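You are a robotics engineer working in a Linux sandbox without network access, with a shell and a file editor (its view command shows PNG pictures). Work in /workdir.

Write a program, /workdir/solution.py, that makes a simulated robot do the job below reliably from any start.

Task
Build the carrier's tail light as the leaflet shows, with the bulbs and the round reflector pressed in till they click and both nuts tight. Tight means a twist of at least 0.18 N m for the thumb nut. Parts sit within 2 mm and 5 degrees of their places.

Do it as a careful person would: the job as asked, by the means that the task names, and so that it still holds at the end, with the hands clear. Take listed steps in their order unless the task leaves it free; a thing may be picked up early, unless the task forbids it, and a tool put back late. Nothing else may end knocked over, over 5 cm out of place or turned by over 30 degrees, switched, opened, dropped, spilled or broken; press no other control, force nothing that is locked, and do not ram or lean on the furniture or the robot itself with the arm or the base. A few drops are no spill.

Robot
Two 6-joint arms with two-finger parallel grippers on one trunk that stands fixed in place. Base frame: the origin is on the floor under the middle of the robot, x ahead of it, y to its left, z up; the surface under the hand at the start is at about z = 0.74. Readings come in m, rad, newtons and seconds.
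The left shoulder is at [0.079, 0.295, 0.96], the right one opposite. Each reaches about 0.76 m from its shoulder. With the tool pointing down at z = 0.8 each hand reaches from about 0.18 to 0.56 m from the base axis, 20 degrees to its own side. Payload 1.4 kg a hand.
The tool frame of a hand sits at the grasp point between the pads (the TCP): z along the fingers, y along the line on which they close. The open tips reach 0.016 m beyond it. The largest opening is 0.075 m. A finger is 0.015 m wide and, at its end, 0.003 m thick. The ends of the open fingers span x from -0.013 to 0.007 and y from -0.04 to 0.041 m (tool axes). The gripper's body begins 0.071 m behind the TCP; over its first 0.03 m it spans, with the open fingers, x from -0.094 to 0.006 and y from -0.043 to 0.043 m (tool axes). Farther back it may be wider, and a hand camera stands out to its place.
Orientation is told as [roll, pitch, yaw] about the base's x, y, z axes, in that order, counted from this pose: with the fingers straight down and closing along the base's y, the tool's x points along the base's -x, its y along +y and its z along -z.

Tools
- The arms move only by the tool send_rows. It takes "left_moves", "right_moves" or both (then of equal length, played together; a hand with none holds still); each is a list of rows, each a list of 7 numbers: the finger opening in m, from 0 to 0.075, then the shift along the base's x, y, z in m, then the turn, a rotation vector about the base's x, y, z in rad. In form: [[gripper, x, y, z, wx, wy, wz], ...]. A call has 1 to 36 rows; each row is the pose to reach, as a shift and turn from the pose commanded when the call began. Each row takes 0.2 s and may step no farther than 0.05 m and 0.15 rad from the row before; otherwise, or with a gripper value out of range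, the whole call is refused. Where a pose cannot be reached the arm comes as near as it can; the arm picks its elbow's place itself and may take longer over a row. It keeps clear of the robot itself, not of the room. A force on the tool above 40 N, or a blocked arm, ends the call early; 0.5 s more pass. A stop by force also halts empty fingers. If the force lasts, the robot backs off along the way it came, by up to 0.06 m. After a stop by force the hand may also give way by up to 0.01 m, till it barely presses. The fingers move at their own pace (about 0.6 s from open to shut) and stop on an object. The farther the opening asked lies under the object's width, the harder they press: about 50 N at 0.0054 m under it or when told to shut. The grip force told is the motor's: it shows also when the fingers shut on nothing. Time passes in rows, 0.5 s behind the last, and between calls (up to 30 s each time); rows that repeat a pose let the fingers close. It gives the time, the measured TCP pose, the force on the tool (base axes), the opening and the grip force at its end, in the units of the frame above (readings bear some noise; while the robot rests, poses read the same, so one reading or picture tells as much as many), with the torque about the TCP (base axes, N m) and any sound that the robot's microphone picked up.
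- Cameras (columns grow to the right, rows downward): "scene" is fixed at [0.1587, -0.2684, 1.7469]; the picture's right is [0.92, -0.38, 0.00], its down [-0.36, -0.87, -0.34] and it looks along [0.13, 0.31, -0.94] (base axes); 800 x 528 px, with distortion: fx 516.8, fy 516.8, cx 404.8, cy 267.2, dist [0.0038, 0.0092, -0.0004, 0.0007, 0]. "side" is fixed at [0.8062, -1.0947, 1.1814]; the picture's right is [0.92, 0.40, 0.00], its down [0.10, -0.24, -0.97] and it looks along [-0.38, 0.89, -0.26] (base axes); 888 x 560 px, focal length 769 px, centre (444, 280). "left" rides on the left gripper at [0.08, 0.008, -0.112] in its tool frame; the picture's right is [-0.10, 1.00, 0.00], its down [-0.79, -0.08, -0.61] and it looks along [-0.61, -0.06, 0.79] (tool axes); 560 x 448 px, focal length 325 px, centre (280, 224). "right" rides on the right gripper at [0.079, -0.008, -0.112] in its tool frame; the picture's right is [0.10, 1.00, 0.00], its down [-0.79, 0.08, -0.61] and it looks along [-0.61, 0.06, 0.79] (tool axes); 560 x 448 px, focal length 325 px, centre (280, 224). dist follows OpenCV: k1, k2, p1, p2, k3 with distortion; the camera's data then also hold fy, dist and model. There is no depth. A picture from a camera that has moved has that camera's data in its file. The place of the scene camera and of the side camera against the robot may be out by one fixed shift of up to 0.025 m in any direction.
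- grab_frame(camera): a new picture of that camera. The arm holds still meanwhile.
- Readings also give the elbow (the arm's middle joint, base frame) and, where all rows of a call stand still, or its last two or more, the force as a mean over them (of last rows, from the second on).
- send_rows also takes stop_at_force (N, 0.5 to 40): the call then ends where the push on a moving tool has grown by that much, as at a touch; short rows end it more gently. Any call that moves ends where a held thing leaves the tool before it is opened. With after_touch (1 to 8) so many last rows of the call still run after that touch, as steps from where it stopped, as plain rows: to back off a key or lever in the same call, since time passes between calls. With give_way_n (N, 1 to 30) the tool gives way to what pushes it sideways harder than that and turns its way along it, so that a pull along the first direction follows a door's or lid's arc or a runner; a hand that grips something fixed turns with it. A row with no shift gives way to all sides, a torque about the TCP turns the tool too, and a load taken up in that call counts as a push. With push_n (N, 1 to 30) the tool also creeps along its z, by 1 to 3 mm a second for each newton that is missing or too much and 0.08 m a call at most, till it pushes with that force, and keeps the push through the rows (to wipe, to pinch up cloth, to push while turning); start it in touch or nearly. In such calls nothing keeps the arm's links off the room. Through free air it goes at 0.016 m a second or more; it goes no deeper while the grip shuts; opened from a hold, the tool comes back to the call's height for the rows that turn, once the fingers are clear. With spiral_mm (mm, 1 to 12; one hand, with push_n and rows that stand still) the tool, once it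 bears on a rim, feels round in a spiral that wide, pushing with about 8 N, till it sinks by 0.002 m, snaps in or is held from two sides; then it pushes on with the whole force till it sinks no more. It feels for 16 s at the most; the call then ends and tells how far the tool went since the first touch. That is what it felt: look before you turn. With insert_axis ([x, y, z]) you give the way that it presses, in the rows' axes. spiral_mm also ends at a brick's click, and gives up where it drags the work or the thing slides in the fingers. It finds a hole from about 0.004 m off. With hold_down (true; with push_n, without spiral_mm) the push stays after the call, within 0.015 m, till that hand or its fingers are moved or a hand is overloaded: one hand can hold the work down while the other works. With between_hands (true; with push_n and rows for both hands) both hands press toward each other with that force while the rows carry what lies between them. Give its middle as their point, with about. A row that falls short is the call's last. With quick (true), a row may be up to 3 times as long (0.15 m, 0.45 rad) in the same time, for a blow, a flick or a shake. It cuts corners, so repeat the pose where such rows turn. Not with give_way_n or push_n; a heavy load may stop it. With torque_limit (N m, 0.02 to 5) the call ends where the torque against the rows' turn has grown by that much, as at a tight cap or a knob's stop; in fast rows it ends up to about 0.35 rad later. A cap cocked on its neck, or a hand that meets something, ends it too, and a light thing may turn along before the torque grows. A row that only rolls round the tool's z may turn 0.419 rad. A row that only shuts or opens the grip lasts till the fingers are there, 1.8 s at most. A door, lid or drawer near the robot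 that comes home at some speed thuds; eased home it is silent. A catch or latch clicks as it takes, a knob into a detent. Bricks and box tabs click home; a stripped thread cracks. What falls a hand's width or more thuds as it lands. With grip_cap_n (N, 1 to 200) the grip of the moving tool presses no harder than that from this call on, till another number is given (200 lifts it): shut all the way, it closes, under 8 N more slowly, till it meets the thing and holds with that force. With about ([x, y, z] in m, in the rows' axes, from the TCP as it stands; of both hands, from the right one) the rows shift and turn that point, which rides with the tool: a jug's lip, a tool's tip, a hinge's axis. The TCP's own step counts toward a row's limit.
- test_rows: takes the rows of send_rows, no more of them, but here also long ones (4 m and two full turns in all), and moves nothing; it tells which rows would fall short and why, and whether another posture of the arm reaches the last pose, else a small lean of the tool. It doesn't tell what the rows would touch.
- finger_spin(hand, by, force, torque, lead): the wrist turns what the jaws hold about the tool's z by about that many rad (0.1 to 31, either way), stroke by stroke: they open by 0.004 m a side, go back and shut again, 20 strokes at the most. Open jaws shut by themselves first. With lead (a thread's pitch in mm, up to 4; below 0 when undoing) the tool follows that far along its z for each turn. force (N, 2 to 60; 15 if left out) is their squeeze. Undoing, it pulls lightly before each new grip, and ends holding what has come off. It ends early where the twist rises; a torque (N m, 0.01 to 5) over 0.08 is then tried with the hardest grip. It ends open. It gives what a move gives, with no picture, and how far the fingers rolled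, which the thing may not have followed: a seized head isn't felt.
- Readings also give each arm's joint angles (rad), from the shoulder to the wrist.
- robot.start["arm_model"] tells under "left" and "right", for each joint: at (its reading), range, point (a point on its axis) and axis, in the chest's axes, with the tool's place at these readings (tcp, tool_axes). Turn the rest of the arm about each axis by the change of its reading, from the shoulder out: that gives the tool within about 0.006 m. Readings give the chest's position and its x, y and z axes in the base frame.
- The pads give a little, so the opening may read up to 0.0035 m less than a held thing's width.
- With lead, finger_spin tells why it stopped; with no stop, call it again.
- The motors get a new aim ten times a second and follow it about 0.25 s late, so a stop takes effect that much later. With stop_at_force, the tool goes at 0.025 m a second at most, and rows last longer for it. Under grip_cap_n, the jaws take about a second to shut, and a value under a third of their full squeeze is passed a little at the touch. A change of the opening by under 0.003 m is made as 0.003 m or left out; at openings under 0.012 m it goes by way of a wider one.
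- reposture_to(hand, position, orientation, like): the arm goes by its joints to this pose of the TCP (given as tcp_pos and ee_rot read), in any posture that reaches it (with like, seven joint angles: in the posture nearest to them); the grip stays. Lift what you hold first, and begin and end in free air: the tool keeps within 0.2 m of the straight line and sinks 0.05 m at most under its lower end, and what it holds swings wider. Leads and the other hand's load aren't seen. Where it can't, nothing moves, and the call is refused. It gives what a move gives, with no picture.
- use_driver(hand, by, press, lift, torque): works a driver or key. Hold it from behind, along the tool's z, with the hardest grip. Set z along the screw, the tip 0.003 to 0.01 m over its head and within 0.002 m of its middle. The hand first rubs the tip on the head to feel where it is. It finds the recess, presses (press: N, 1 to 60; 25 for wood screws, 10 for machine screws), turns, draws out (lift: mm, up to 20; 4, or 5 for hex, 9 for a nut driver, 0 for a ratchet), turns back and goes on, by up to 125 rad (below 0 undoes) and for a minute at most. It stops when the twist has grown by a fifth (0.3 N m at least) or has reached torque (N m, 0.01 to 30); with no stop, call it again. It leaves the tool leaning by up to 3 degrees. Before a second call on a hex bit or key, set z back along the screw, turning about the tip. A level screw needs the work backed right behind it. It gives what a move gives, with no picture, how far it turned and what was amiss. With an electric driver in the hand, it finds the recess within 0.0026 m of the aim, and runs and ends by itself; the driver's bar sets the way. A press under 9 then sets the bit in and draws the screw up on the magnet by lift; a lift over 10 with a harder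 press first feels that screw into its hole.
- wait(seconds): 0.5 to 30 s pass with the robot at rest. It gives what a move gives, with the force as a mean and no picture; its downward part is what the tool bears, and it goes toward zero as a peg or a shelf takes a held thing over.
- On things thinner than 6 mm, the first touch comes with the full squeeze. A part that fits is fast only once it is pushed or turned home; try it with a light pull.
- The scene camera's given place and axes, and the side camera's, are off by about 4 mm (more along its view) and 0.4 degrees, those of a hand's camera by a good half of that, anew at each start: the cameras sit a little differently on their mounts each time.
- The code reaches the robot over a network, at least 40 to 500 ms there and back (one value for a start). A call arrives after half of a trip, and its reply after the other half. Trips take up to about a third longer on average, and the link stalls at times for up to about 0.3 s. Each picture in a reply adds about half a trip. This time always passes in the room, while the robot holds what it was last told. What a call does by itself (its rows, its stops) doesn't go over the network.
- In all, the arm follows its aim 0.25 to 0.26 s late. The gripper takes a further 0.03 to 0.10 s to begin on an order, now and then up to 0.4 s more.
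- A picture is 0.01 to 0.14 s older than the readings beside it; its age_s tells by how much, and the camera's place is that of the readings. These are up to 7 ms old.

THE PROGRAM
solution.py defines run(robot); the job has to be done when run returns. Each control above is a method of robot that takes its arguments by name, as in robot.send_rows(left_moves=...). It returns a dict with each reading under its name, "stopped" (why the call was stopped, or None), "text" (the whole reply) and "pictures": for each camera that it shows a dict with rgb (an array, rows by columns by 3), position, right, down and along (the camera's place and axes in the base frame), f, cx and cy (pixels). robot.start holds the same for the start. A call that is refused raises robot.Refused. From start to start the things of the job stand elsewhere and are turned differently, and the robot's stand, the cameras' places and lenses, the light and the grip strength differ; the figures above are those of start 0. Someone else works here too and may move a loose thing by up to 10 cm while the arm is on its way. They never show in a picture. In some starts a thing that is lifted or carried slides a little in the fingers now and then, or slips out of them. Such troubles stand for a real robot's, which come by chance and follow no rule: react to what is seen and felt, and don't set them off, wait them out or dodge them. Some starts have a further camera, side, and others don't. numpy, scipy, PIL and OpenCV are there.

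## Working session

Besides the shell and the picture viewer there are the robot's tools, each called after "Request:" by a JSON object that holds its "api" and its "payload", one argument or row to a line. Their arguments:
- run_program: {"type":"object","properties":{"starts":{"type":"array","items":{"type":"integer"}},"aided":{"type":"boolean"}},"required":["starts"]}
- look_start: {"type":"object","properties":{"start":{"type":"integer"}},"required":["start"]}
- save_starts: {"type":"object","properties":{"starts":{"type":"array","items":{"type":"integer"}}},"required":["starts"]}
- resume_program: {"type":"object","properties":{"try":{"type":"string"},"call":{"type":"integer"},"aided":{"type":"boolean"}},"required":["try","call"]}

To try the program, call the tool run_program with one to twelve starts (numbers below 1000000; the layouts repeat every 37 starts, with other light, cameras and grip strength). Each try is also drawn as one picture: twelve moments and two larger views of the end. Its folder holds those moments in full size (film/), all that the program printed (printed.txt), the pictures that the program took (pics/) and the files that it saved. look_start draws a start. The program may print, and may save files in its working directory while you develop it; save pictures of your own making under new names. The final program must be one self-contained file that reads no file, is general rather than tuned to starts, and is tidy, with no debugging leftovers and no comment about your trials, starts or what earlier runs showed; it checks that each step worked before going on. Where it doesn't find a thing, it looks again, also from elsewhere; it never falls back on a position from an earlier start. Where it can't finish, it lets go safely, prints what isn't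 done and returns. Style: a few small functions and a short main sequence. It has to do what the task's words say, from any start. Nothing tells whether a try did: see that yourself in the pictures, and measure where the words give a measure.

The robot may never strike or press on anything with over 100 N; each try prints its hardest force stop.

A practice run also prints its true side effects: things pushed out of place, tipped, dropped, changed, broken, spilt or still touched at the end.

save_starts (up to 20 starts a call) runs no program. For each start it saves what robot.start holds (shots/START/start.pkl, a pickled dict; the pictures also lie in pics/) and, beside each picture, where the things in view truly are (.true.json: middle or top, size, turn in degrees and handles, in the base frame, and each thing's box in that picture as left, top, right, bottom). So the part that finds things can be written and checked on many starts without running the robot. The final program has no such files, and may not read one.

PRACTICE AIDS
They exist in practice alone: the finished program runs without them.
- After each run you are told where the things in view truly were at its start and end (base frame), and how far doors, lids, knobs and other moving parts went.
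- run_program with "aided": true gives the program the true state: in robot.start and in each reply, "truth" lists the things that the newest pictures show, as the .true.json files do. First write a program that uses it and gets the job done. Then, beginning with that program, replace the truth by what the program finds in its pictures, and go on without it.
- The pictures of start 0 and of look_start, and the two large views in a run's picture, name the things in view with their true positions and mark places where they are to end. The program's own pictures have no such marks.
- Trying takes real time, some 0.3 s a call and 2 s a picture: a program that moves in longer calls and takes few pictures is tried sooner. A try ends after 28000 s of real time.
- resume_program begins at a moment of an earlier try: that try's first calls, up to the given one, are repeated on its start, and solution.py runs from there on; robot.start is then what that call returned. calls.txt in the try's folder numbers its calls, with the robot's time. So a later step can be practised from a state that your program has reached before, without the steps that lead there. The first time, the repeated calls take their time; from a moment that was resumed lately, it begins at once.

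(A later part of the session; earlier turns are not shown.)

```bash
cd /workdir; cat src/e_arm.py src/f_bench.py
```

```text
from d_finding import *


# ------------------------------------------------------------------ one arm, calibrated as it goes

WIDE = 0.075
# How the true joint angles differ from their readings: joint, cause, expected size and its spread (mrad).
JOINT_ERRORS = [(1, 'zero', 3, 4), (2, 'zero', 1.5, 3), (3, 'zero', 0, 45), (4, 'zero', 0, 35), (5, 'zero', 0, 45),
                (1, 'load', 1.0, 0.3), (2, 'load', 1.4, 0.4), (3, 'load', 5.7, 1.5), (4, 'load', 0.6, 0.4),
                (3, 'slack', 2.3, 0.8), (4, 'slack', 2.8, 0.8), (3, 'angle', -0.8, 1), (4, 'angle', -2.3, 1),
                (0, 'way', -1.9, 0.5), (4, 'way', -1, 0.4), *((joint, 'here', 0, 1.2) for joint in range(6))]
FIRST_DOUBT = np.diag(np.r_[18, 18, 6, 6, 8, 15, 2.5, 2.5, 3, 3, 3, 3, [error[3] for error in JOINT_ERRORS]] * MM) ** 2
JOINT_NOISE = np.array([0.9, 0.6, 0.6, 0.7, 0.7, 0.7]) * MM
FRICTION = np.array([3.0, 6.0, 6.0, 3.5, 2.5, 3.0]) * MM
STRETCH = np.array([0, 0.5, 1, 0.5, 0, 0])  # changes the reach alone
GIVE = np.array([12.5, 13.5, 14, 105, 101, 100]) * MM  # rad for each N m on a joint
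TRUNK_TOP = grid(np.linspace(0, 0.178, 10), np.linspace(-0.43, 0.43, 87), TRUNK_CORNER[2])  # as the cameras see it


class Trouble(Exception):
    """A step did not go as meant."""


class Arm:
    """Knows where its tool truly is. Its unknowns (the place of its shoulder, its camera's mount,
    the errors of its joints) are learnt from each picture of the board by a Kalman filter."""

    def __init__(self, robot, name):
        self.robot, self.name, self.side = robot, name, SIDES[name]
        self.base = np.eye(4)
        self.reply, self.opening = robot.start, WIDE
        self.mount = inverse(self.reading()) @ camera_pose(robot.start['pictures'][name])
        self.errors = np.r_[0, 0, 0, 0, -20, 0, np.zeros(6), [error[2] for error in JOINT_ERRORS]] * MM
        self.doubt = FIRST_DOUBT
        self.q = self.aim = joints(self.reading(), self.side)
        self.way, self.sounds = np.zeros(6), []

    def read(self, what):
        return np.array(self.reply[f'{self.name}_{what}'])

    def reading(self):
        roll, pitch, yaw = self.read('ee_rot')
        return shift(self.read('tcp_pos')) @ turn(Z, yaw) @ turn(Y, pitch) @ turn(X, roll) @ DOWN

    def _causes(self, q):
        """How much each of the joint errors turns each joint."""
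        poses = links(q, self.side)
        places, axes = poses[:6, :3, 3], np.einsum('kij,kj->ki', poses[:6, :3, :3], JOINT_AXES)
        masses = [(1, 1.0, places[1:3].mean(0)), (2, 0.8, places[2:4].mean(0)), (3, 0.4, places[4]),
                  (5, 0.8, carry(poses[6], np.array([-0.044, 0, -0.11]))[0])]
        load = sum(dot(np.cross(at - places, -9.8 * kg * Z), axes) * (np.arange(6) <= link) for link, kg, at in masses)
        causes = dict(zero=np.ones(6), here=np.ones(6), load=load, slack=np.tanh(10 * load), angle=q, way=self.way)
        return np.array([np.eye(6)[joint] * causes[cause][joint] for joint, cause, _, _ in JOINT_ERRORS]).T

    def _stand(self):
        shoulder = shift(SHOULDER * [1, self.side, 1])
        return nudge(self.base @ shoulder, self.errors[:6]) @ inverse(shoulder)

    def _fold(self, q):
        """A nearly straight arm falls short of its readings, the more the larger its wrist's errors are:
        it reaches as far as with an elbow bend of hypot(bend, fold / bend)."""
        wrist, swing, roll = self.errors[14:17]
        return abs(1.8 * wrist * np.cos(q[..., 0]) + (1.1 * swing - 0.4 * roll) * np.sin(q[..., 0]))

    def _links(self, q=None):
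        q = self.q if q is None else q
        bend = np.maximum(q[..., 2], 0.1)
        short = np.multiply.outer(np.hypot(bend, self._fold(q) / bend) - bend, STRETCH)
        return self._stand() @ links(q + short + self._causes(q.reshape(-1, 6)[-1]) @ self.errors[12:], self.side)

    def tool(self, q=None):
        """Where the tool truly is, now or at these joint readings."""
        return self._links(q)[6]

    def wrist(self, q):
        return self._stand() @ links(q + self._causes(self.q) @ self.errors[12:], self.side)[3]

    def camera(self):
        """The camera's pose in the tool's frame."""
        return nudge(self.mount, self.errors[6:12])

    def solve(self, tools):
        """The joint readings at which the tool has these poses; for many at once, to a degree or so."""
        true = joints(inverse(self._stand()) @ tools, self.side)
        q = true - self._causes(self.q) @ self.errors[12:]
        if q.ndim == 1:
            q = true - self._causes(q) @ self.errors[12:]
        square, fold = q[..., 2] ** 2 / 2, self._fold(q)
        bend = np.sqrt(np.maximum(square + np.sqrt(np.maximum(square ** 2 - fold ** 2, 0)), fold))
        return q + np.multiply.outer(bend - q[..., 2], STRETCH)

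    def freedom(self, q):
        """For rows of joint readings, how far (rad) they keep from the joints' ends, from full stretch and,
        by a like measure, from the robot's body."""
        bend = q[:, 2] - self._fold(q) / np.maximum(q[:, 2], 0.01)
        freedom = np.minimum(np.minimum(q - JOINT_MIN, JOINT_MAX - q).min(1), 0.15 * (bend - 0.14))
        freedom[freedom > 0] = np.minimum(freedom[freedom > 0], 8 * (body_gap(q[freedom > 0], self.side) - 5 * MM))
        return freedom

    def look(self, solids, held=None):
        """A picture with its camera's true pose; view.located tells whether the board confirmed it."""
        poses = self._links()
        tool, prior = poses[6], poses[6] @ self.camera()
        view = View(self.robot.grab_frame(camera=self.name)['pictures'][self.name], prior)
        width, trunk = self.read('grip_width'), carry(self._stand(), TRUNK_TOP)
        for points in (finger_points(width, 1), finger_points(width, -1), BODY_POINTS + 10 * MM * Z):
            view.blot(view.open, carry(tool, points), 5)
        view.blot(view.open, trunk[angle(unit(trunk - view.eye), prior[:3, 2]) < 80 * DEG], 5)
        past_hand = view.open.copy()
        if held:
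            view.blot(view.open, held.at(tool @ held.pose).lines(view.eye)[0], 5)

        def spins(axes, about):
            return np.c_[np.cross(axes, view.eye - about), axes].T

        by_joint = spins(np.einsum('kij,kj->ki', poses[:6, :3, :3], JOINT_AXES), poses[:6, :3, 3])
        by_mount = np.kron(np.eye(2), tool[:3, :3])
        effect = np.c_[np.eye(6)[:, :3], spins(np.eye(3), poses[0, :3, 3]), by_mount, by_joint @ self._causes(self.q)]
        noise = (by_joint * JOINT_NOISE ** 2) @ by_joint.T + doubt_of(0.3, 0.05)
        for known in (self.doubt, self.doubt + 0.15 * FIRST_DOUBT):
            doubt = effect @ known @ effect.T + noise
            spread = locate_camera(view, doubt, solids)
            view.located = spread is not None
            if view.located:
                gain = known @ effect.T @ inverse(doubt)
                self.errors = self.errors + gain @ between(prior, view.pose)
                self.doubt = known - gain @ (doubt - spread) @ gain.T
                break
        view.open, view.tool = past_hand, view.pose @ inverse(self.camera())
        return view

    def note(self, reply):
        """Takes in the readings after a call."""
        self.reply, before = reply, self.q
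        self.sounds += [line for line in reply['text'].splitlines() if 'heard' in line]
        self.q = joints(self.reading(), self.side)
        self.way = np.clip(self.way + (self.q - before) / (3 * MM), -1, 1)
        kept = np.r_[np.ones(len(self.errors) - 6), np.full(6, np.exp(-abs(self.q - before).max() / 0.3))]
        self.errors, self.doubt = kept * self.errors, np.outer(kept, kept) * self.doubt + (1 - kept ** 2) * FIRST_DOUBT
        stretch = np.diff(ramp(np.array([before[2], self.q[2]]), 0.95, 0.3))
        outward = 1.5 * MM * stretch * np.array([np.cos(self.q[0]), np.sin(self.q[0])])
        self.doubt[:2, :2] += np.outer(outward, outward)  # the readings of a stretched arm are less true
        return reply

    def send(self, path, **options):
        """Aims the joints at each row of path in turn."""
        aims = [self.aim]
        for q in path:
            step = between(*links(np.array([aims[-1], q]), self.side)[6])
            aims += [*np.linspace(aims[-1], q, int(max(norm(step[:3]) / 0.047, norm(step[3:]) / 0.14)) + 2)[1:]]
        for first in range(0, len(aims) - 1, 36):
            now, *poses = links(np.array(aims[first:first + 37]), self.side)[6]
            rows = [[self.opening, *map(float, between(now, pose))] for pose in poses]
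            reply = self.note(self.robot.send_rows(**{f'{self.name}_moves': rows}, **options))
            self.aim = aims[first + len(rows)]
            if reply['stopped'] or 'out of reach' in reply['text']:
                self.aim = self.q
                raise Trouble(reply['stopped'] or 'a pose was out of reach')

    def follow(self, stops, pace=1.0, lead=0.0):
        """Takes the joints through the stops, aiming a little ahead of them against friction."""
        stops = np.array([self.q, *stops])
        dense = np.vstack([np.linspace(a, b, 12, endpoint=False) for a, b in zip(stops, stops[1:])] + [stops[-1]])
        tools = links(dense, self.side)[6]
        steps = np.array([between(a, b) for a, b in zip(tools, tools[1:])])
        sizes = [norm(steps[:, :3]) / 0.04, norm(steps[:, 3:]) / 0.125, abs(np.diff(dense, axis=0)).max(1) / 0.14]
        sinking = -steps[:, 2] / 0.015 * (tools[1:, 2, 3] < 0.86)  # gently, in case something stands there
        rows = np.r_[0, np.cumsum(np.maximum(np.max(sizes, 0) / pace, sinking) + 1e-9)]
        marks = np.linspace(0, rows[-1], int(rows[-1]) + 2)
        path = np.array([np.interp(marks, rows, joint) for joint in dense.T]).T
        ways = np.clip(self.way + np.diff(path, axis=0) * len(path) / (3 * MM), -1, 1)
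        self.send(path[1:] + FRICTION * ways + lead)

    def fly(self, stops):
        """Follows the stops through free air and comes to rest, where the joints lie close to their aim."""
        self.follow(stops)
        for _ in range(4):
            before = self.q
            if abs(self.aim - before).max() > 0.025:
                self.note(self.robot.wait(seconds=0.5))
            if abs(self.q - before).max() < 0.004:
                break
        held_up = (self.tool() - self.tool(self.aim))[2, 3] > 12 * MM
        self.aim = self.q + np.clip(self.aim - self.q, -1.5 * FRICTION, 1.5 * FRICTION)
        if held_up:
            self.slide(20 * MM * Z, 0.3)
            raise Trouble('the hand met something on its way')

    def slide(self, step, pace=0.12):
        """Shifts the tool slowly in a straight line."""
        lead = np.clip(self.aim - self.q - FRICTION * self.way, -1.5 * FRICTION, 1.5 * FRICTION)
        self.follow([self.solve(shift(step * part) @ self.tool()) for part in (0.5, 1)], pace, lead)

    def _levers(self, points):
        """How points of the hand shift as each joint turns."""
        poses = self._links()
        axes = np.einsum('kij,kj->ki', poses[:6, :3, :3], JOINT_AXES)
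        return np.cross(axes[:, None], carry(poses[6], points) - poses[:6, None, :3, 3])

    def height(self, points, targets):
        return (carry(self.tool(), points) - targets)[:, 2].mean()

    def centre(self, points, targets):
        """Brings points of the hand right over their targets, by the wrist alone, which has the least friction."""
        for _ in range(6):
            miss = (targets - carry(self.tool(), points))[:, :2]
            there = norm(miss).max() < 0.5 * MM + 0.03 * max(self.height(points, targets) - 6 * MM, 0)
            if there or abs(self.aim - self.q)[3:].max() > 0.05:  # or held back
                break
            step = np.r_[0, 0, 0, np.linalg.lstsq(self._levers(points)[3:, :, :2].reshape(3, -1).T, miss.ravel())[0]]
            slack = np.sign(step) * np.maximum(FRICTION - np.sign(step) * (self.aim - self.q), 0)
            self.send([self.aim + (abs(step) > MM) * (0.7 * slack + np.clip(0.9 * step, -0.04, 0.04))])

    def approach(self, points, targets):
        """Lowers points of the hand to their targets in short steps, centring them after each.
        Gives the height at which they stay over the targets."""
        stalls = 0
        for steps_left in range(10, -1, -1):
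            self.centre(points, targets)
            height = self.height(points, targets)
            if -3 * MM < height < 1.5 * MM or stalls > 1 or not steps_left:
                return height
            shares = np.ceil(height / (12 * MM)) if height > 0 else 3  # turning back, the arm overshoots
            self.slide((0.5 * MM - height) / shares * Z)
            stalls += 0 < height - MM < self.height(points, targets)

    def press(self, tool, point, force):
        """Lets a point of the hand push down with this force, without drifting from that pose."""
        aim = self.solve(tool) - GIVE * self._levers(point)[:, 0, 2] * force
        self.send([*np.linspace(self.aim, aim, int(abs(aim - self.aim).max() / 0.025) + 2)[1:], aim])

    def relax(self):
        """Stops pushing on what the hand touches."""
        self.send([self.q + np.clip(self.aim - self.q, -FRICTION / 2, FRICTION / 2)])

    def grip(self, opening, **options):
        self.opening = float(np.clip(opening, 0, WIDE))
        self.send([self.aim] * 2, **options)
        return float(self.read('grip_width'))
from e_arm import *


# ------------------------------------------------------------------ the bench: what stands where, and moving about it

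# The belief that is enough for each kind; more at a seat, whose own round edges can pass for a part's.
SURE, SURE_IN_SEAT = {'lens': 0.45, 'reflector': 0.45, 'nut': 0.27, 'bulb': 0.36, 'cup': 0.25, 'bezel': 0.33}, 0.33


class Bench:
    def __init__(self, robot):
        self.robot = robot
        self.arms = [Arm(robot, name) for name in SIDES]
        self.arm = self.held = self.grasp = None
        self.parts, self.room, self.snags, self.demand = [], list(FURNITURE), [], dict(SURE)

    def start(self):
        """Clears the fixed camera's view and finds the board and the leaflet in it."""
        for arm in self.arms:
            arm.fly([self.home(arm)])
        scene = self.robot.grab_frame(camera='scene')['pictures']['scene']
        base = find_board(scene)
        for arm in self.arms:
            arm.base = base
        view = View(scene, base @ camera_pose(scene))
        locate_camera(view, doubt_of(5, 0.5), FIXTURE_SOLIDS)
        leaflet = find_flat('leaflet', [view], np.arange(0.12, 0.34, 0.004), np.arange(-0.16, 0.16, 0.004), 0.746,
                            np.arange(-24, 25, 1.5))
        self.room += [leaflet.solid(), [*base[:2, 3], *TRUNK_CORNER[:2], np.arctan2(*base[1::-1, 0]), 0, TRUNK_CORNER[2], 0]]
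        self.parts = [Part('bezel', shift(BEZEL_REST))]

    def home(self, arm):
        return joints(shift([0.26, 0.47 * arm.side, 0.99]) @ turn(Z, 0.5 * arm.side) @ DOWN, arm.side)

    def loose(self):
        return [part for part in self.parts if not part.seated]

    def solids(self, without=None):
        return np.array([*FIXTURE_SOLIDS, *(part.solid() for part in self.parts if part is not without)])

    def clearance(self, tools, balls, without=None):
        """For each tool pose, the least distance (up to 25 mm) from the balls that ride with it to anything else."""
        if len(tools) > 1000:
            return np.concatenate([self.clearance(half, balls, without) for half in np.array_split(tools, 2)])
        points = carry(tools, balls[:, :3])
        gaps = np.full(points.shape[:-1], 0.025, np.float32)
        x, y, z = np.moveaxis(points, -1, 0).astype(np.float32, order='C')
        radii = np.broadcast_to(balls[:, 3].astype(np.float32), x.shape)
        for solid in np.array([*self.room, *self.solids(without)], np.float32):
            reach, top = norm(solid[2:4]) + solid[5] + 0.025, solid[6] + solid[2] * solid[7] + 0.025
            near = (z - radii < top) & (np.maximum(abs(x - solid[0]), abs(y - solid[1])) - radii < reach)
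            gaps[near] = np.minimum(gaps[near], distance(points[near], solid[None])[:, 0] - radii[near])
        return gaps.min(-1)

    def holding(self):
        """The held part where it now is."""
        return self.held.at(self.arm.tool() @ self.held.pose)

    def use(self, arm):
        """Makes this the arm at work, once the other is out of its way."""
        if self.arm not in (arm, None):
            self.travel(self.arm.tool(self.home(self.arm)))
        self.arm = arm

    def travel(self, goal):
        """Takes the tool to goal through free air, over whatever is in the way."""
        arm, here, options = self.arm, self.arm.tool(), []
        balls = np.vstack([hand_balls(arm.read('grip_width'))] + [part.balls() for part in [self.held] if part])
        ends = np.minimum(self.clearance(np.array([here, goal]), balls) - MM, 22 * MM)

        def detour(tool, height, out):
            outward = unit((tool[:3, 3] - carry(arm.base, SHOULDER * [1, arm.side, 1])[0]) * [1, 1, 0])
            rise = max(height - tool[2, 3], 0)
            tools = shift(rise * Z + np.outer(out - rise * np.array([0, 0.3, -0.3, 0.6, -0.6, 1, 1.5]), outward)) @ tool
            usable = (arm.freedom(arm.solve(tools)) > 0) & (self.clearance(tools, balls) >= ends.min())
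            return [tools[usable.argmax()]] if (rise or out) and usable.any() else []

        for out, height in itertools.product((0, 0.05, 0.1), (0, 0.84, 0.87, 0.91, 0.96, 1.02)):
            stops = [arm.solve(tool) for tool in (*detour(here, height, out), *detour(goal, height, out), goal)]
            path = np.vstack([np.linspace(a, b, 20) for a, b in zip([arm.q, *stops], stops)])
            tools = arm.tool(path)
            gaps = np.minimum(body_gap(path, arm.side), self.clearance(arm.wrist(path), WRIST_MOTOR))
            points = carry(tools, balls[::9, :3])
            away = norm(points[:, None] - points[[0, -1]]).max(2)
            need = (ends + (22 * MM - ends) * ramp(away, 0.03, 0.1)).min(1)
            spare = min((self.clearance(tools, balls) - need).min(), 0.3 * (gaps.min() - min(*gaps[[0, -1]], 9 * MM) + MM))
            options.append((spare, stops))
            if spare >= 0:
                break
        arm.fly(max(options, key=lambda option: option[0])[1])

    def look(self):
        """A view from the hand at work; a second one, after a pause, if the board's edges don't fit the first."""
        solids = self.solids()
        solids[len(FIXTURE_SOLIDS):, 5:7] += [[0 if part.seated else 4 * MM] for part in self.parts]
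        view = self.arm.look(solids, self.held)
        if not view.located and len(view.found) > 60:
            self.arm.note(self.robot.wait(seconds=1))
            view = self.arm.look(solids, self.held)
        if view.located:
            self.watch(view)
        return view

    def watch(self, view):
        """Notes for each loose part whose place is in plain view whether it is still there."""
        steps = np.arange(-3, 4, 1.5) * MM
        for part in self.loose():
            lines, solids = part.lines(view.eye), self.solids(part)
            if self.held:
                solids = np.vstack([solids, self.holding().solid()])
            if len(shown(lines, view, solids)[0]) > min(0.8 * len(lines[0]), 150):
                part.doubted = likeness(part, [view], grid(steps, steps, 0), solids, 2)[0].max() < 0.33

    def look_at(self, point, away, arms=None, unlike=None):
        """A view of the point from about that far, as steep as an arm can get it, or from another side
        than the view unlike."""
        leans = itertools.product(np.arange(-180, 180, 15), (-30, -15, 0, 15, 30, 45), (-20, 0, 20))
        attitudes = np.array([turn(Z, a * DEG) @ turn(Y, -b * DEG) @ turn(X, c * DEG) @ DOWN for a, b, c in leans])
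        balls, options = np.vstack([hand_balls(WIDE), hand_balls(0)[:18]]), []
        for arm, extra in itertools.product(arms or self.arms, (0, 0.04, 0.1)):
            aim = carry(arm.camera(), (away + extra) * Z - 0.75 * (away + extra - 0.2) * Y)[0]
            tools = shift(point) @ attitudes @ shift(-aim)
            q, sight = arm.solve(tools), unit((tools @ arm.camera())[:, :3, 3] - point)
            cost = angle(sight, Z) + 0.2 * abs(q - arm.q).max(1) + 0.1 * abs(q[:, 5]) + 0.25 * (arm is not self.arm)
            over_trunk = ramp(carry(inverse(arm.base), point + 0.11 * sight)[:, 0], 0.2, 0.18)
            cost += 0.5 * ramp(q[:, 2], 0.9, 0.4) + over_trunk
            if unlike:
                cost += 3 * np.maximum(0.55 - angle(sight, unit(unlike.eye - point)), 0)
            usable = np.flatnonzero(arm.freedom(q) > 0.045)
            usable = usable[self.clearance(tools[usable], balls) > 20 * MM]
            options += [(cost[k] + 8 * extra, arm, tools[k]) for k in usable]
        if not options:
            return None
        _, arm, tool = min(options, key=lambda option: option[0])
        self.use(arm)
        self.travel(tool)
        if arm.opening < WIDE:
            arm.grip(WIDE)
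        return self.look()

    def survey(self, aside=0.0):
        """Views of the whole bench, each place in two or more."""
        views = []
        for arm in self.arms:
            places = [(-0.06, 0.1), (-0.18, 0.1), (-0.18, 0.31), (-0.06, 0.33), (0.06, 0.31), (0.18, 0.29),
                      (0.18, 0.1), (0.06, 0.1), (-0.06, 0.1)]
            views += [self.look_at(np.array([x + aside, (y - aside) * arm.side, BOARD]), 0.33, [arm]) for x, y in places][1:]
        return [view for view in views if view and view.located]

    def places(self):
        """Where on the board and the table round it a loose part may lie."""
        places = grid(np.arange(-0.25, 0.32, 0.003), np.arange(-0.44, 0.44, 0.003), 0)
        places[:, 2] = ground(places)
        for solid in np.array([*self.room, *self.solids()])[:, None]:
            places = places[distance(places + 0.012 * Z, solid)[:, 0] > MM]
        return places

    def examine(self, part):
        """Whether two close views show the part about there. If so, its pose is put right."""
        views = []
        for point in part.marks + part.middle - part.pose[:3, 3]:
            first = self.look_at(point, 0.2)
            views += filter(None, [first, first and self.look_at(point, 0.2, [self.arm], first)])
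        score, seen = identify(part, views, self.solids(part))
        there = score > (max(SURE[part.kind], SURE_IN_SEAT) if seen.near_seat else self.demand[part.kind])
        if there:
            part.pose = seen.pose
        return there

    def confirm(self, part):
        """Whether the part is about where it was thought to be. If not, or if taking it for there
        has led to one mishap after another, it is forgotten and looked for."""
        if part.mishaps < 8 and self.examine(part):
            part.doubted = False
            return True
        self.parts.remove(part)
        self.find_missing(part.middle)
        return False

    def missing(self, kind, colour):
        return max(KIT[kind, colour][0] - sum((part.kind, part.colour) == (kind, colour) for part in self.parts), 0)

    def take_stock(self, views, places):
        """Adds to the known parts those missing ones that the views show, after a closer look where in doubt."""
        for sort in filter(lambda sort: self.missing(*sort), KIT):
            for score, part in search(*sort, places, views, self.parts, 3 * self.missing(*sort) + 4):
                if self.missing(*sort) and (score > SURE[part.kind] + 0.1 or self.examine(part)) and apart(part, self.parts):
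                    self.parts.append(part)

    def find_missing(self, near=None):
        """Looks for the parts whose places aren't known: round a place, if one is given, and then all over."""
        if near is not None:
            views = [self.look_at(np.r_[near[:2], BOARD] + 0.06 * aside, 0.3) for aside in (X, Y, -X, -Y)]
            places = self.places()
            self.take_stock(list(filter(None, views)), places[norm((places - near)[:, :2]) < 0.15])
        for aside in (0, 0.035):
            if any(self.missing(*sort) for sort in KIT):
                self.take_stock(self.survey(aside), self.places())
        for kind, _ in filter(lambda sort: self.missing(*sort), KIT):  # it may show but faintly where it lies
            self.demand[kind] = max(0.88 * self.demand[kind], 0.7 * SURE[kind])
```

```bash
cd /workdir; cat src/g_planning.py src/h_skills.py
```

```text
from f_bench import *


# ------------------------------------------------------------------ choosing how to hold a part, and with which arm

# Where the fingers take each kind: the height along its axis and its width there.
WAISTS = {'cup': (18.5, 36.6), 'bulb': (27.5, 18.6), 'lens': (38, 45.4), 'nut': (14.5, 24.4), 'reflector': (13.5, 40),
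          'bezel': (5, 58)}
# The tilts (degrees) at which a part falls back upright when let go, and those at which it stays lying.
SET_DOWN = {'cup': ((0, 7.5, 15), (72,)), 'bulb': ((0, 5, 10), (90,)), 'lens': ((0, 7.5, 15), (93,)),
            'nut': ((0, 7.5, 15), (90,)), 'reflector': ((0,), (25,)), 'bezel': ((0,), ())}
# How far over its seat a part is clear of all that it goes over or into, where it meets the close fit,
# and where it rests until it is pressed or screwed home (mm).
ENTRIES = {'cup': (12, 11.4, 0), 'bulb': (22, 11.4, 1), 'lens': (29, 6, 0), 'bezel': (46, 45, 0), 'nut': (12, 12, 6),
           'reflector': (12, 8, 1)}
# Where on the pads a part may be held (x and z in mm), and the cost of being so near their edges.
PAD_SPOTS = (-1, 7.5, 0.03), (-1, 10, 0.18), (-1, 12.5, 0.33), (3.5, 13, 2), (-2.5, 13, 2)
HOVER, GAP = 30 * MM, 2.5 * MM


@dataclass
class Holds:
    """The ways to hold one kind of part: its pose in the hand, the width between the fingers, the hand's
    lean against its axis, and a cost for being less firm."""
    poses: np.ndarray
    widths: np.ndarray
    leans: np.ndarray
    costs: np.ndarray


@lru_cache
def holds(kind):
    waist, width = np.array(WAISTS[kind]) * MM
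    grips = [(shift(-waist * Z), width, range(-180, 180, 5), 0)]
    if kind == 'bezel':  # across it, or by a web between two of its holes
        grips = [(turn(Z, np.pi / 2) @ shift([0, along, -waist]), width, range(-30, 31, 5), 15 * abs(along))
                 for along in np.arange(-3, 4) * 0.028]
        grips += [(shift([0, web, -6 * MM]), 11 * MM, range(-45, 46, 5), 1 + 15 * abs(web))
                  for web in (SOCKETS[1:] + SOCKETS[:-1]) / 2]
    if kind in ('bulb', 'nut'):  # by its ends
        length = SHAPES[kind].height
        grips += [(turn(X, cant * DEG) @ shift(-length / 2 * Z), length, range(0, 180, 10), 1) for cant in (-90, 90)]
    if kind == 'nut':  # upside down, or aslant across its head
        grips += [(shift(-10.5 * MM * Z), width, range(120, 241, 5), 0)]
        grips += [(turn(X, cant * DEG) @ shift(-waist * Z), 26.6 * MM, range(-50, 51, 5), 4) for cant in (-30, 30)]
    rows = [(shift(np.array([x, 0, z]) * MM) @ DOWN @ turn(Y, lean * DEG) @ grip, width, lean * DEG, cost + extra)
            for grip, width, leans, cost in grips for lean in leans for x, z, extra in PAD_SPOTS]
    return Holds(*map(np.array, zip(*rows)))


def stances(poses, hold, spins):
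    """The poses of the tool at so many spins round the part, with the part so in the hand."""
    return poses[..., None, :, :] @ turn(Z, np.arange(spins) * 2 * np.pi / spins) @ inverse(hold)[..., None, :, :]


def room_at(bench, tools, width, part):
    """The room that the hand has at these poses, when it is just open."""
    balls = hand_balls(width + 2 * GAP)
    balls[:, 3] += 0.03 * norm(balls[:, :3] - 16 * MM * Z)
    return bench.clearance(tools, balls, part)


def hover_height(kind, over_seat):
    return (ENTRIES[kind][0] * over_seat + 14) * MM


def efforts(bench, part, tools, widths, rise=HOVER):
    """How awkward each of the tool poses is for each arm; infinite where it can't be had."""
    costs, downward = np.full((2, *tools.shape[:-2]), np.inf), tools[..., 2, 2] < -0.45
    for side, arm in enumerate(bench.arms):
        q, above = arm.solve(tools[downward]), arm.solve(shift(rise * Z) @ tools[downward])
        slack, bend = np.minimum(arm.freedom(q), arm.freedom(above)), np.minimum(q[:, 2], above[:, 2])
        slack[slack > 0] = np.minimum(slack[slack > 0], 12 * bench.clearance(arm.wrist(q[slack > 0]), WRIST_MOTOR))
        cost = 0.3 * ramp(slack, 0.15, 0.02) + 3 * ramp(slack, 0.07, 0) + 1.5 * ramp(bend, 0.9, 0.2) ** 2
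        costs[side, downward] = np.where(slack > 0, cost + 0.05 * abs(q[:, 5]) + 0.2 * q[:, 4] ** 2, np.inf)
    for width in set(widths):
        usable = np.isfinite(costs).any(0) & (widths == width)[:, None]
        room = room_at(bench, tools[usable], width, part)
        cramped = ramp(room, 8 * MM, 0) ** 2 + 8 * ramp(room, 1.5 * MM, -2 * MM) ** 2 + 8 * ramp(room, -2 * MM, -7 * MM)
        costs[:, usable] += np.where(room > -(2 + 1.5 * min(part.mishaps, 3)) * MM, cramped, np.inf)
    for snag in bench.snags:
        costs += 3 * (norm(tools[..., :3, 3] - snag[:3, 3]) < 0.05) * ramp(dot(tools[..., :3, 0], snag[:3, 0]), 0.8, 0.95)
    return costs


def spins_of(part):
    return 2 if part.kind == 'bezel' else 36


def free_spots(bench, part, count=5):
    """Roomy, level places on the board, well apart."""
    long, spots = part.kind == 'bezel', []
    places = grid(np.arange(-0.16, 0.115, 0.01), np.arange(-0.3, 0.301, 0.01), BOARD)
    places = places[abs(places[:, 1]) < BOARD_Y - 0.19 * long]
    spine = places[:, None] + np.outer(np.linspace(-0.16, 0.16, 9) if long else 0, Y) + 0.5 * MM * Z
    room = distance(spine, np.array([*bench.room[1:], *bench.solids(part)[1:]])).min((1, 2))
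    need = Bezel.width / 2 if long else max(part.shape.radius, 0.018)
    merit = np.where(room > need + 6 * MM, np.minimum(room, 0.06) - 0.03 * norm(places[:, :2]), 0)
    while len(spots) < count and merit.max() > 0:
        spots.append(places[merit.argmax()])
        merit[norm(places - spots[-1]) < 0.09] = 0
    return spots


def lay_downs(part, spot):
    """The poses in which the part may be let go at the spot, by tilt and heading."""
    headings = [0] if part.kind == 'bezel' else np.arange(0, 360, 20) * DEG
    return np.array([[resting(part.kind, spot, tilt * DEG, heading).pose for heading in headings]
                     for tilt in sum(SET_DOWN[part.kind], ())])


def stopovers(bench, part, spots):
    """How the part may be set down at the spots to be taken anew. For each way of lying there: the poses that
    lead to it, the cost of putting it in each with each arm and hold, and that of taking it again."""
    ways, righting = holds(part.kind), SET_DOWN[part.kind][0]
    for spot in spots:
        poses = lay_downs(part, spot)
        costs = efforts(bench, part, stances(poses[:, :, None], ways.poses, 2), ways.widths).min(-1)
        upright = costs[:, :len(righting)] + np.array(righting)[:, None, None] / 12
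        yield np.concatenate(poses[:len(righting)]), np.concatenate(upright.swapaxes(0, 1), 1), costs[:, 0].min(1)
        for k, heading in itertools.product(range(len(righting), len(poses)), range(poses.shape[1])):
            yield poses[k, [heading]], costs[:, k, [heading]], costs[:, k, heading]


@dataclass
class Plan:
    cost: float
    arm: Arm
    hold: np.ndarray
    width: float
    tool: np.ndarray
    goal: Part


def picking(bench, part):
    """For each arm and hold, the cost of taking the part and the best pose of the tool for it."""
    ways = holds(part.kind)
    tools = stances(part.pose, ways.poses, spins_of(part))
    costs = efforts(bench, part, tools, ways.widths)
    return costs.min(-1) + ways.costs, tools[np.arange(len(tools)), costs.argmin(-1)]


def in_the_way(bench, part):
    """A loose part that makes this one much harder to take, or None."""
    others = [other for other in bench.loose() if other is not part and other.kind != 'bezel']
    rest, hemmed_in = copy(bench), picking(bench, part)[0].min()
    for other in sorted(others, key=lambda other: norm(other.middle - part.middle))[:3 * (hemmed_in > 4)]:
        rest.parts = [kept for kept in rest.parts if kept is not other]
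        if picking(rest, part)[0].min() < hemmed_in - 3:
            return other


def seating(bench, part, seat):
    """For each arm and hold, the cost of putting the part into the seat."""
    ways = holds(part.kind)
    tools = stances(seat.pose, ways.poses, spins_of(part))
    costs = efforts(bench, part, tools, ways.widths, hover_height(part.kind, True)).min(-1)
    square = ways.leans ** 2 * {'nut': 20, 'bulb': 6}.get(part.kind, 3)
    return costs + square + 2 * seat.mishaps + np.where(ways.widths == ways.widths[0], 0, np.inf)


def plan(bench, part, seats, clear_of=None):
    """How to take the part to one of the seats or, if that is awkward, to a place from where it goes
    better. With no seats: how to take it clear of another part."""
    ways, (taking, tools) = holds(part.kind), picking(bench, part)
    onward, goals = np.full(taking.shape, np.inf), np.full(taking.shape, part)
    for seat in seats:
        costs = seating(bench, part, seat)
        goals[costs < onward], onward = seat, np.minimum(costs, onward)
    spots = free_spots(bench, part) if (taking + onward).min() > 2.5 else []
    spots = [spot for spot in spots if not clear_of or norm(spot - clear_of.middle) > 0.17]
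    for poses, putting, retaking in list(stopovers(bench, part, spots)) * 3:
        by_stop = putting.min(1) + 1.5 + (retaking + ways.costs + (onward if seats else 0)).min()
        for side, k in np.argwhere(by_stop < onward):
            onward[side, k], goals[side, k] = by_stop[side, k], part.at(poses[putting[side, :, k].argmin()])
    side, k = np.unravel_index((taking + onward).argmin(), onward.shape)
    return Plan((taking + onward)[side, k], bench.arms[side], ways.poses[k], ways.widths[k], tools[side, k], goals[side, k])
from g_planning import *


# ------------------------------------------------------------------ taking, setting down and seating a part

GRIPS = {'cup': 45, 'bulb': 40, 'lens': 25, 'nut': 40, 'reflector': 40, 'bezel': 200}
PADS, TIPS = 12 * MM * Z, 16 * MM * Z
NUT_OPENING, ENOUGH_TWIST = 32.5 * MM, 0.28


def opening_at(bench, tool, width, part=None):
    return min(width + 2 * GAP + np.clip(room_at(bench, tool[None], width, part)[0], -1.5 * MM, 9 * MM), WIDE)


def in_hand(bench, mm=0.6, degrees=2, slides=range(-6, 9, 2)):
    """Looks where the held part sits between the fingers, in whose plane it may have shifted, turned or,
    if the picture clearly says so, slid by some mm."""
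    view, solids, options = bench.look(), bench.solids(), []
    across = view.tool[:3, 1]
    plane = frame(0 * X, unit(across * across[2] - Z), across)[:3, :3]
    axes = np.kron(np.eye(2), plane)
    for slid in slides:
        doubt = doubt_of(np.array([0.5, mm, 1 if slid else mm]), np.array([degrees + max(slid, 0) / 3, 0.6, 1]))
        guess = bench.held.at(shift(slid * MM * plane[:, 2]) @ view.tool @ bench.held.pose)
        seen = fit_part(guess, [view], axes @ doubt @ axes.T, solids, (3, 2, 2))
        score = likeness(seen, [view], solids=solids)[0][0]
        options.append((score - 0.055 * np.sqrt(max(slid, -1.8 * slid)) if slid else max(score, 0.25), score, seen))
    _, score, seen = max(options, key=lambda option: option[0])
    bench.held.pose = inverse(view.tool) @ seen.pose
    bench.held.doubted &= score < 0.23
    return view


def take(bench, part, way):
    arm = way.arm
    bench.use(arm)
    arm.grip(opening := opening_at(bench, way.tool, way.width, part))
    bench.travel(shift(HOVER * Z) @ way.tool)
    view, solids = bench.look(), bench.solids(part)
    seen = fit_part(part, [view], doubt_of(np.array([1.5, 1.5, 0.3 if view.located else 1.5]), 0.7), solids)
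    in_sight = len(shown(seen.lines(view.eye), view, solids)[0]) > 15
    if in_sight and likeness(seen, [view], solids=solids)[0] < 0.4 * SURE[part.kind]:
        raise Trouble(f'the {part.kind} is not where it was')
    if arm.approach(PADS, carry(way.tool, PADS) + seen.middle - part.middle) > 4 * MM:
        raise Trouble(f'the fingers met something over the {part.kind}')
    with suppress(Trouble):  # the part may shift as the fingers shut; their width tells how it went
        arm.grip(0, grip_cap_n=GRIPS[part.kind])
    width, any_hold_will_do = arm.read('grip_width') + MM, way.cost > 8 and not way.goal.seated
    if not (7 * MM if any_hold_will_do else way.width - 4 * MM) < width < way.width + 4 * MM:
        arm.grip(opening)
        raise Trouble(f'the fingers missed the {part.kind}')
    bench.parts.remove(part)
    bench.held, bench.grasp = replace(seen, pose=inverse(arm.tool()) @ seen.pose, doubted=True), replace(way, width=width)
    bench.held.pose[1, 3] -= carry(bench.held.pose @ inverse(part.pose) @ way.tool, PADS)[0, 1]
    arm.slide(max(HOVER, hover_height(part.kind, part.near_seat)) * Z, 0.3)
    in_hand(bench)


def carrying(bench, poses, rise):
    """The poses of the tool that put the held part in each of these poses, and how awkward they are."""
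    arm, tools = bench.arm, stances(poses, bench.held.pose, spins_of(bench.held))
    costs = efforts(bench, bench.held, tools, np.full(len(poses), bench.grasp.width), rise)[bench.arms.index(arm)]
    if not np.isfinite(costs).any():
        raise Trouble(f'the {bench.held.kind} sits wrong in the hand')
    return tools, costs + 0.1 * abs(arm.solve(tools) - arm.q).max(-1)


def hover(bench, goal):
    """Carries the held part to just over the goal, set as it is to lie there. Gives the places for its marks."""
    height = hover_height(goal.kind, goal.seated)
    for _ in range(3):
        tools, costs = carrying(bench, goal.pose[None], height)
        bench.travel(shift(height * Z) @ tools[0, costs.argmin()])
        in_hand(bench)
        if angle(bench.holding().axis, goal.axis) < 2.5 * DEG:
            break
    return goal.marks[norm(goal.marks - bench.holding().marks[0]).argsort()]


def let_go(bench):
    bench.arm.relax()
    bench.parts.append(bench.holding())
    bench.held = None
    width = max(bench.grasp.width, bench.arm.read('grip_width'))
    bench.arm.grip(opening_at(bench, bench.arm.tool(), width, bench.parts[-1]))
    bench.arm.slide(HOVER * Z, 0.3)


def touch_down(bench, places):
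    """Lowers the held part straight on until it rests; gives how far over its place that is."""
    arm, marks = bench.arm, bench.held.marks
    height = arm.height(marks, places)
    for _ in range(12):
        arm.slide(-np.clip(height + 3 * MM, 4 * MM, 10 * MM) * Z)
        before, height = height, arm.height(marks, places)
        if not -6 * MM < height < before - (MM if before > 3 * MM else 2 * MM):
            break
    return height


def set_down(bench, goal):
    places = hover(bench, goal)
    held_up = bench.arm.approach(bench.held.marks, places + 4 * MM * Z) > 8 * MM or touch_down(bench, places) > 10 * MM
    if held_up and bench.held.mishaps < 3:
        raise Trouble(f'the {goal.kind} met something on its way down')
    let_go(bench)


def put_aside(bench):
    """Sets the held part down away from where it was to go, or else back where it was taken from."""
    spots = [spot for spot in free_spots(bench, bench.held) if norm(spot - bench.grasp.goal.middle) > 0.06]
    poses = np.reshape([lay_downs(bench.held, spot)[:, ::2] for spot in spots], (-1, 4, 4))
    try:
        costs = carrying(bench, poses, HOVER)[1].min(1) + 1 - poses[:, 2, 2]
        set_down(bench, bench.held.at(poses[costs.argmin()]))
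    except Trouble:
        if bench.held:
            bench.travel(shift(HOVER * Z) @ bench.grasp.tool)
            touch_down(bench, carry(bench.grasp.tool, bench.held.marks))
            let_go(bench)


def insert(bench, seat):
    """Lowers the held part into its seat, aiming a little aside if it catches on the rim."""
    arm, places, (_, mouth, rest) = bench.arm, hover(bench, seat), np.outer(ENTRIES[seat.kind], MM * Z)
    if bench.held.doubted and bench.held.mishaps < 2:
        raise Trouble(f'the {seat.kind} is not seen clearly in the hand')
    for aside in (0 * X, X, Y, -X, -Y):
        if arm.approach(bench.held.marks, places + mouth + 4 * MM * Z) > 8 * MM:
            break
        in_hand(bench, 0.3, 0.5, [0])
        for _ in range(3):
            arm.centre(bench.held.marks, places + mouth + 1.2 * MM * aside)
            arm.slide(-5 * MM * Z)
            if arm.height(bench.held.marks, places + mouth) < -3.5 * MM:
                if touch_down(bench, places + rest) < max(7 * MM, 0.3 * mouth[2]):
                    return let_go(bench)
                break
        arm.slide((7 * MM - arm.height(bench.held.marks, places + mouth)) * Z)
    seat.mishaps += 1
    raise Trouble(f'the {seat.kind} does not go into its seat')


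def poise(bench, part, tools, extra):
    """Brings a shut hand just over the easiest of these poses, whose rows have extra costs. Gives arm and pose."""
    costs = efforts(bench, part, tools, 0 * extra) + extra[:, None]
    if np.isinf(costs.min()):
        raise Trouble(f'the {part.kind} is out of reach')
    side, *best = np.unravel_index(costs.argmin(), costs.shape)
    bench.use(bench.arms[side])
    bench.arm.grip(0)
    bench.travel(shift(15 * MM * Z) @ tools[tuple(best)])
    bench.look()
    return bench.arm, tools[tuple(best)]


def draw_nearer(bench, part):
    """Rakes a part that lies too far off toward the robot with the shut fingertips, set as far over it as they get."""
    beyond = np.arange(-0.6 * part.shape.radius, part.shape.radius + 6 * MM, 3 * MM)
    tips = np.r_[part.middle[:2], part.solid()[6] - 2 * MM] + np.outer(beyond, X)
    attitudes = [turn(Z, heading * DEG) @ turn(Y, -lean * DEG) @ DOWN @ turn(Z, roll * DEG)
                 for heading, lean, roll in itertools.product(range(-30, 31, 5), range(44, 63, 3), range(-90, 91, 15))]
    arm, tool = poise(bench, part, shift(tips)[:, None] @ attitudes @ shift(-TIPS), -400 * beyond)
    arm.approach(TIPS, carry(tool, TIPS))
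    arm.slide(-0.06 * X - 4 * MM * Z)
    arm.slide(HOVER * Z, 0.3)
    bench.parts.remove(part)
    bench.find_missing(part.middle - 0.04 * X)


# ------------------------------------------------------------------ making a seated part fast

def clicked(bench):
    """Whether one more click has been heard than the parts made fast so far account for."""
    clicks = sum('snap' in sound for arm in bench.arms for sound in arm.sounds)
    return clicks > sum(part.seated and part.kind in ('bulb', 'reflector') for part in bench.parts)


def press_home(bench, part):
    """Presses on the part with the shut fingertips until it clicks."""
    top, leans = carry(part.pose, part.shape.height * Z), np.arange(-20, 21, 5) * DEG
    arm, tool = poise(bench, part, stances(shift(top[0]), shift(TIPS) @ DOWN @ turn(Y, leans), 36), 6 * leans ** 2)
    arm.approach(TIPS, top + 4 * MM * Z)
    tool = shift((top - carry(arm.tool(), TIPS))[0]) @ arm.tool()
    for force in (4, 10, 16, 22, 28, 34):
        arm.press(tool, TIPS, force)
        if clicked(bench) or norm(carry(arm.tool(), TIPS) - top) > (8 + 0.35 * force) * MM:  # the arm flexes
            break
    arm.press(tool, TIPS, 0)
    arm.slide(HOVER * Z, 0.3)
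    if not clicked(bench):
        if force <= 10:  # the tips met nothing there
            bench.parts.remove(part)
        raise Trouble(f'the {part.kind} did not click')


def stroke_of(bench, nut, seat):
    """The arm that can turn the nut farthest in one go, and the poses of its tool on the way, clockwise."""
    tools = stances(seat.pose, shift([-MM, 0, 10 * MM]) @ DOWN @ shift(-16 * MM * Z), 72)[::-1]
    costs = efforts(bench, nut, tools[:, None], np.full(72, NUT_OPENING - 2 * GAP), 15 * MM)[..., 0]
    runs = [(arm, list(run)) for arm, cost in zip(bench.arms, costs)
            for usable, run in itertools.groupby(np.arange(144) % 72, lambda k: cost[k] < 2) if usable]
    arm, run = max(runs, key=lambda option: len(option[1]), default=(None, []))
    if len(run) < 6:
        raise Trouble('there is no room to turn the nut')
    return arm, tools[run]


def tighten(arm, tools):
    """Turns slowly with the hardest grip. Gives the twist that was held over two steps."""
    arm.grip(0, grip_cap_n=200)
    lead, twists = arm.aim - arm.solve(tools[0]), [0, 0]
    for tool in tools[1:14]:
        arm.send([arm.solve(tool) + lead])
        twists.append(arm.read('ft_torque')[2])
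        if min(twists[-2:]) > 1.2 * ENOUGH_TWIST:
            break
    arm.grip(NUT_OPENING)
    return np.minimum(twists[1:], twists[:-1]).max()


def screw_down(bench, nut, seat):
    """Runs the nut down with a light grip, which slips when it is home, and then tightens it."""
    arm, tools = stroke_of(bench, nut, seat)
    bench.use(arm)
    arm.grip(NUT_OPENING)
    bench.travel(shift(HOVER * Z) @ tools[0])
    bench.look()
    arm.approach(PADS, carry(tools[0], PADS))
    turns = max(nut.pose[2, 3] - seat.pose[2, 3], 0) / THREAD_PITCH + 1.5
    rolled_off = turns < 2.5 and nut.mishaps % 2  # as a light grip may from a nut that is home
    for _ in range(0 if rolled_off else int(turns * 72 / (len(tools) - 1))):
        arm.grip(0, grip_cap_n=12)
        arm.follow([arm.solve(tool) for tool in tools[1:]])
        arm.grip(NUT_OPENING)
        arm.fly([arm.solve(tool) for tool in tools[::-1]])
    arm.approach(PADS, carry(tools[0], PADS))
    twist = tighten(arm, tools)
    arm.slide(HOVER * Z, 0.3)
    if not bench.examine(nut) or nut.pose[2, 3] > seat.pose[2, 3] + 3 * MM or twist < ENOUGH_TWIST:
        raise Trouble('the nut is not tight yet')
    print(f'nut tightened with {twist:.2f} N m')
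```

```bash
cd /workdir; cat src/i_job.py
```

```text
from h_skills import *


# ------------------------------------------------------------------ the job

def leaflet_seats():
    """The seats that are to be filled, in the leaflet's order."""
    steps = [('cup', ['chrome'] * 5), ('bulb', ['white'] * 5), ('lens', ['orange', 'red', 'red', 'white', 'red']),
             ('bezel', ['']), ('nut', ['brass'] * 2), ('reflector', ['red'])]
    return [Part(kind, shift(place), colour, seated=True) for kind, colours in steps
            for place, colour in zip(SEATS[kind], colours)]


def seats_for(part, seats):
    return [seat for seat in seats if (seat.kind, seat.colour) == (part.kind, part.colour)]


def sits_in(part, seat):
    """Whether the part is in the seat, though it may not be pressed or screwed home yet."""
    misses = part.marks[:, None] - seat.marks + part.shape.height * (part.axis - Z)
    aside, above = np.array({'cup': (1.7, 3.5), 'bulb': (3, 6), 'bezel': (8, 5)}.get(part.kind, (3, 3.5))) * MM
    return (norm(misses[..., :2]).min(1).max() < aside and angle(part.axis, Z) < 8 * DEG
            and misses[..., 2].max() < ENTRIES[part.kind][2] * MM + above)


def next_part(bench, seats):
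    """The part to go on with: one that has just reached a seat, or else the easiest to take."""
    def loose():
        return [part for part in bench.loose() if seats_for(part, seats)]

    def effort(part):
        taking = -10 if part.near_seat else min(picking(bench, part)[0].min(), 10)
        return taking + 3 * (1 - part.axis[2]) + 4 * part.mishaps

    if not loose():
        bench.find_missing()
    if not loose():
        bench.parts += [replace(seat, seated=False) for seat in seats]  # it may have dropped into its place
    return min(loose(), key=effort)


def move_on(bench, part, seats):
    """Brings the part to a seat or nearer to one; where others hem it in, one of those is moved first."""
    way, other = plan(bench, part, seats_for(part, seats)), in_the_way(bench, part)
    if other and not bench.confirm(other):
        return
    if other and (aside := plan(bench, other, seats_for(other, seats), part)).cost + 4 * other.mishaps < way.cost:
        way, part = aside, other
        other.mishaps += not way.goal.seated  # so that it isn't shifted about for ever
    if np.isinf(way.cost):
        raise Trouble(f'the {part.kind} is out of reach')
    take(bench, part, way)
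    (insert if way.goal.seated else set_down)(bench, way.goal)


def advance(bench, part, seats):
    """Looks how the part lies and does what it needs next. Gives its seat if it is now fast in one."""
    far_off = carry(inverse(bench.arms[0].base), part.middle)[0, 0] > 0.66
    if far_off and picking(bench, part)[0].min() + 5 * part.mishaps > 20:
        return draw_nearer(bench, part)
    if not bench.confirm(part) or not all(bench.confirm(other) for other in bench.loose() if other.doubted):
        return None
    seat = next((seat for seat in seats_for(part, seats) if sits_in(part, seat)), None)
    if not seat:
        return move_on(bench, part, seats)
    if part.kind == 'nut':
        screw_down(bench, part, seat)
    elif part.kind in ('bulb', 'reflector') and not clicked(bench):
        press_home(bench, part)
    part.pose, part.seated = seat.pose, True
    return seat


def free_hand(bench):
    """After a mishap: puts down what the hand still holds, or looks for what it has lost, and lifts it clear."""
    arm, lost = bench.arm, None
    for part in bench.loose():
        part.doubted |= norm(part.middle - arm.tool()[:3, 3]) < 0.14
    width = arm.grip(0) if bench.held else arm.read('grip_width')
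    among_things = bench.clearance(arm.tool()[None], hand_balls(width))[0] < 12 * MM
    if bench.held and width < (bench.grasp.width - 6 * MM if among_things else 4 * MM):
        lost, bench.held = bench.holding(), None
    if not bench.held and not arm.opening and width > 4 * MM:
        arm.grip(width + 2 * GAP)
    if among_things and arm.freedom(arm.solve(shift([HOVER * Z]) @ arm.tool()))[0] > 0:
        arm.slide(HOVER * Z, 0.3)
    if bench.held:
        in_hand(bench, 2, 3)
        put_aside(bench)
    if lost:
        bench.find_missing(lost.middle)


def recheck(bench, kind, todo):
    """Puts the seats of this kind back on the list."""
    for part in bench.parts:
        if part.seated and part.kind == kind:
            todo.insert(0, replace(part))
            part.seated = False


def build(bench, todo):
    """Fills the seats step by step and strikes them off the list, for as long as that gets on."""
    upset, rounds, fewest = False, 0, len(todo)
    while todo and rounds < 30:
        part, seats = None, [seat for seat in todo if seat.kind == todo[0].kind]
        try:
            if upset:
                free_hand(bench)
            part, upset = next_part(bench, seats), False
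            if seat := advance(bench, part, seats):
                todo.remove(seat)
                bench.snags = []
        except Exception as trouble:
            print(f'trying again: {trouble}')
            upset, bench.snags = True, [*bench.snags, bench.arm.tool()][-4:] if part and part.mishaps else []
            for item in filter(None, (part, bench.held)):
                item.mishaps += 1
            if bench.held and bench.held.kind == 'bezel':
                recheck(bench, 'lens', todo)
        rounds, fewest = (0, len(todo)) if len(todo) < fewest else (rounds + 1, fewest)


def withdraw(bench):
    """Leaves nothing in the hands, and the hands clear of the work."""
    try:
        free_hand(bench)
    except Exception:
        if bench.held:
            touch_down(bench, bench.holding().marks * [1, 1, 0] + BOARD * Z)
            let_go(bench)
    bench.use(None)


def run(robot):
    bench, todo = Bench(robot), leaflet_seats()
    try:
        bench.start()
        bench.find_missing()
        build(bench, todo)
        withdraw(bench)
    except Exception as trouble:
        print(f'stopping: {trouble}')
    print('not done: ' + ', '.join(seat.kind for seat in todo) if todo else 'the tail light is built')
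```

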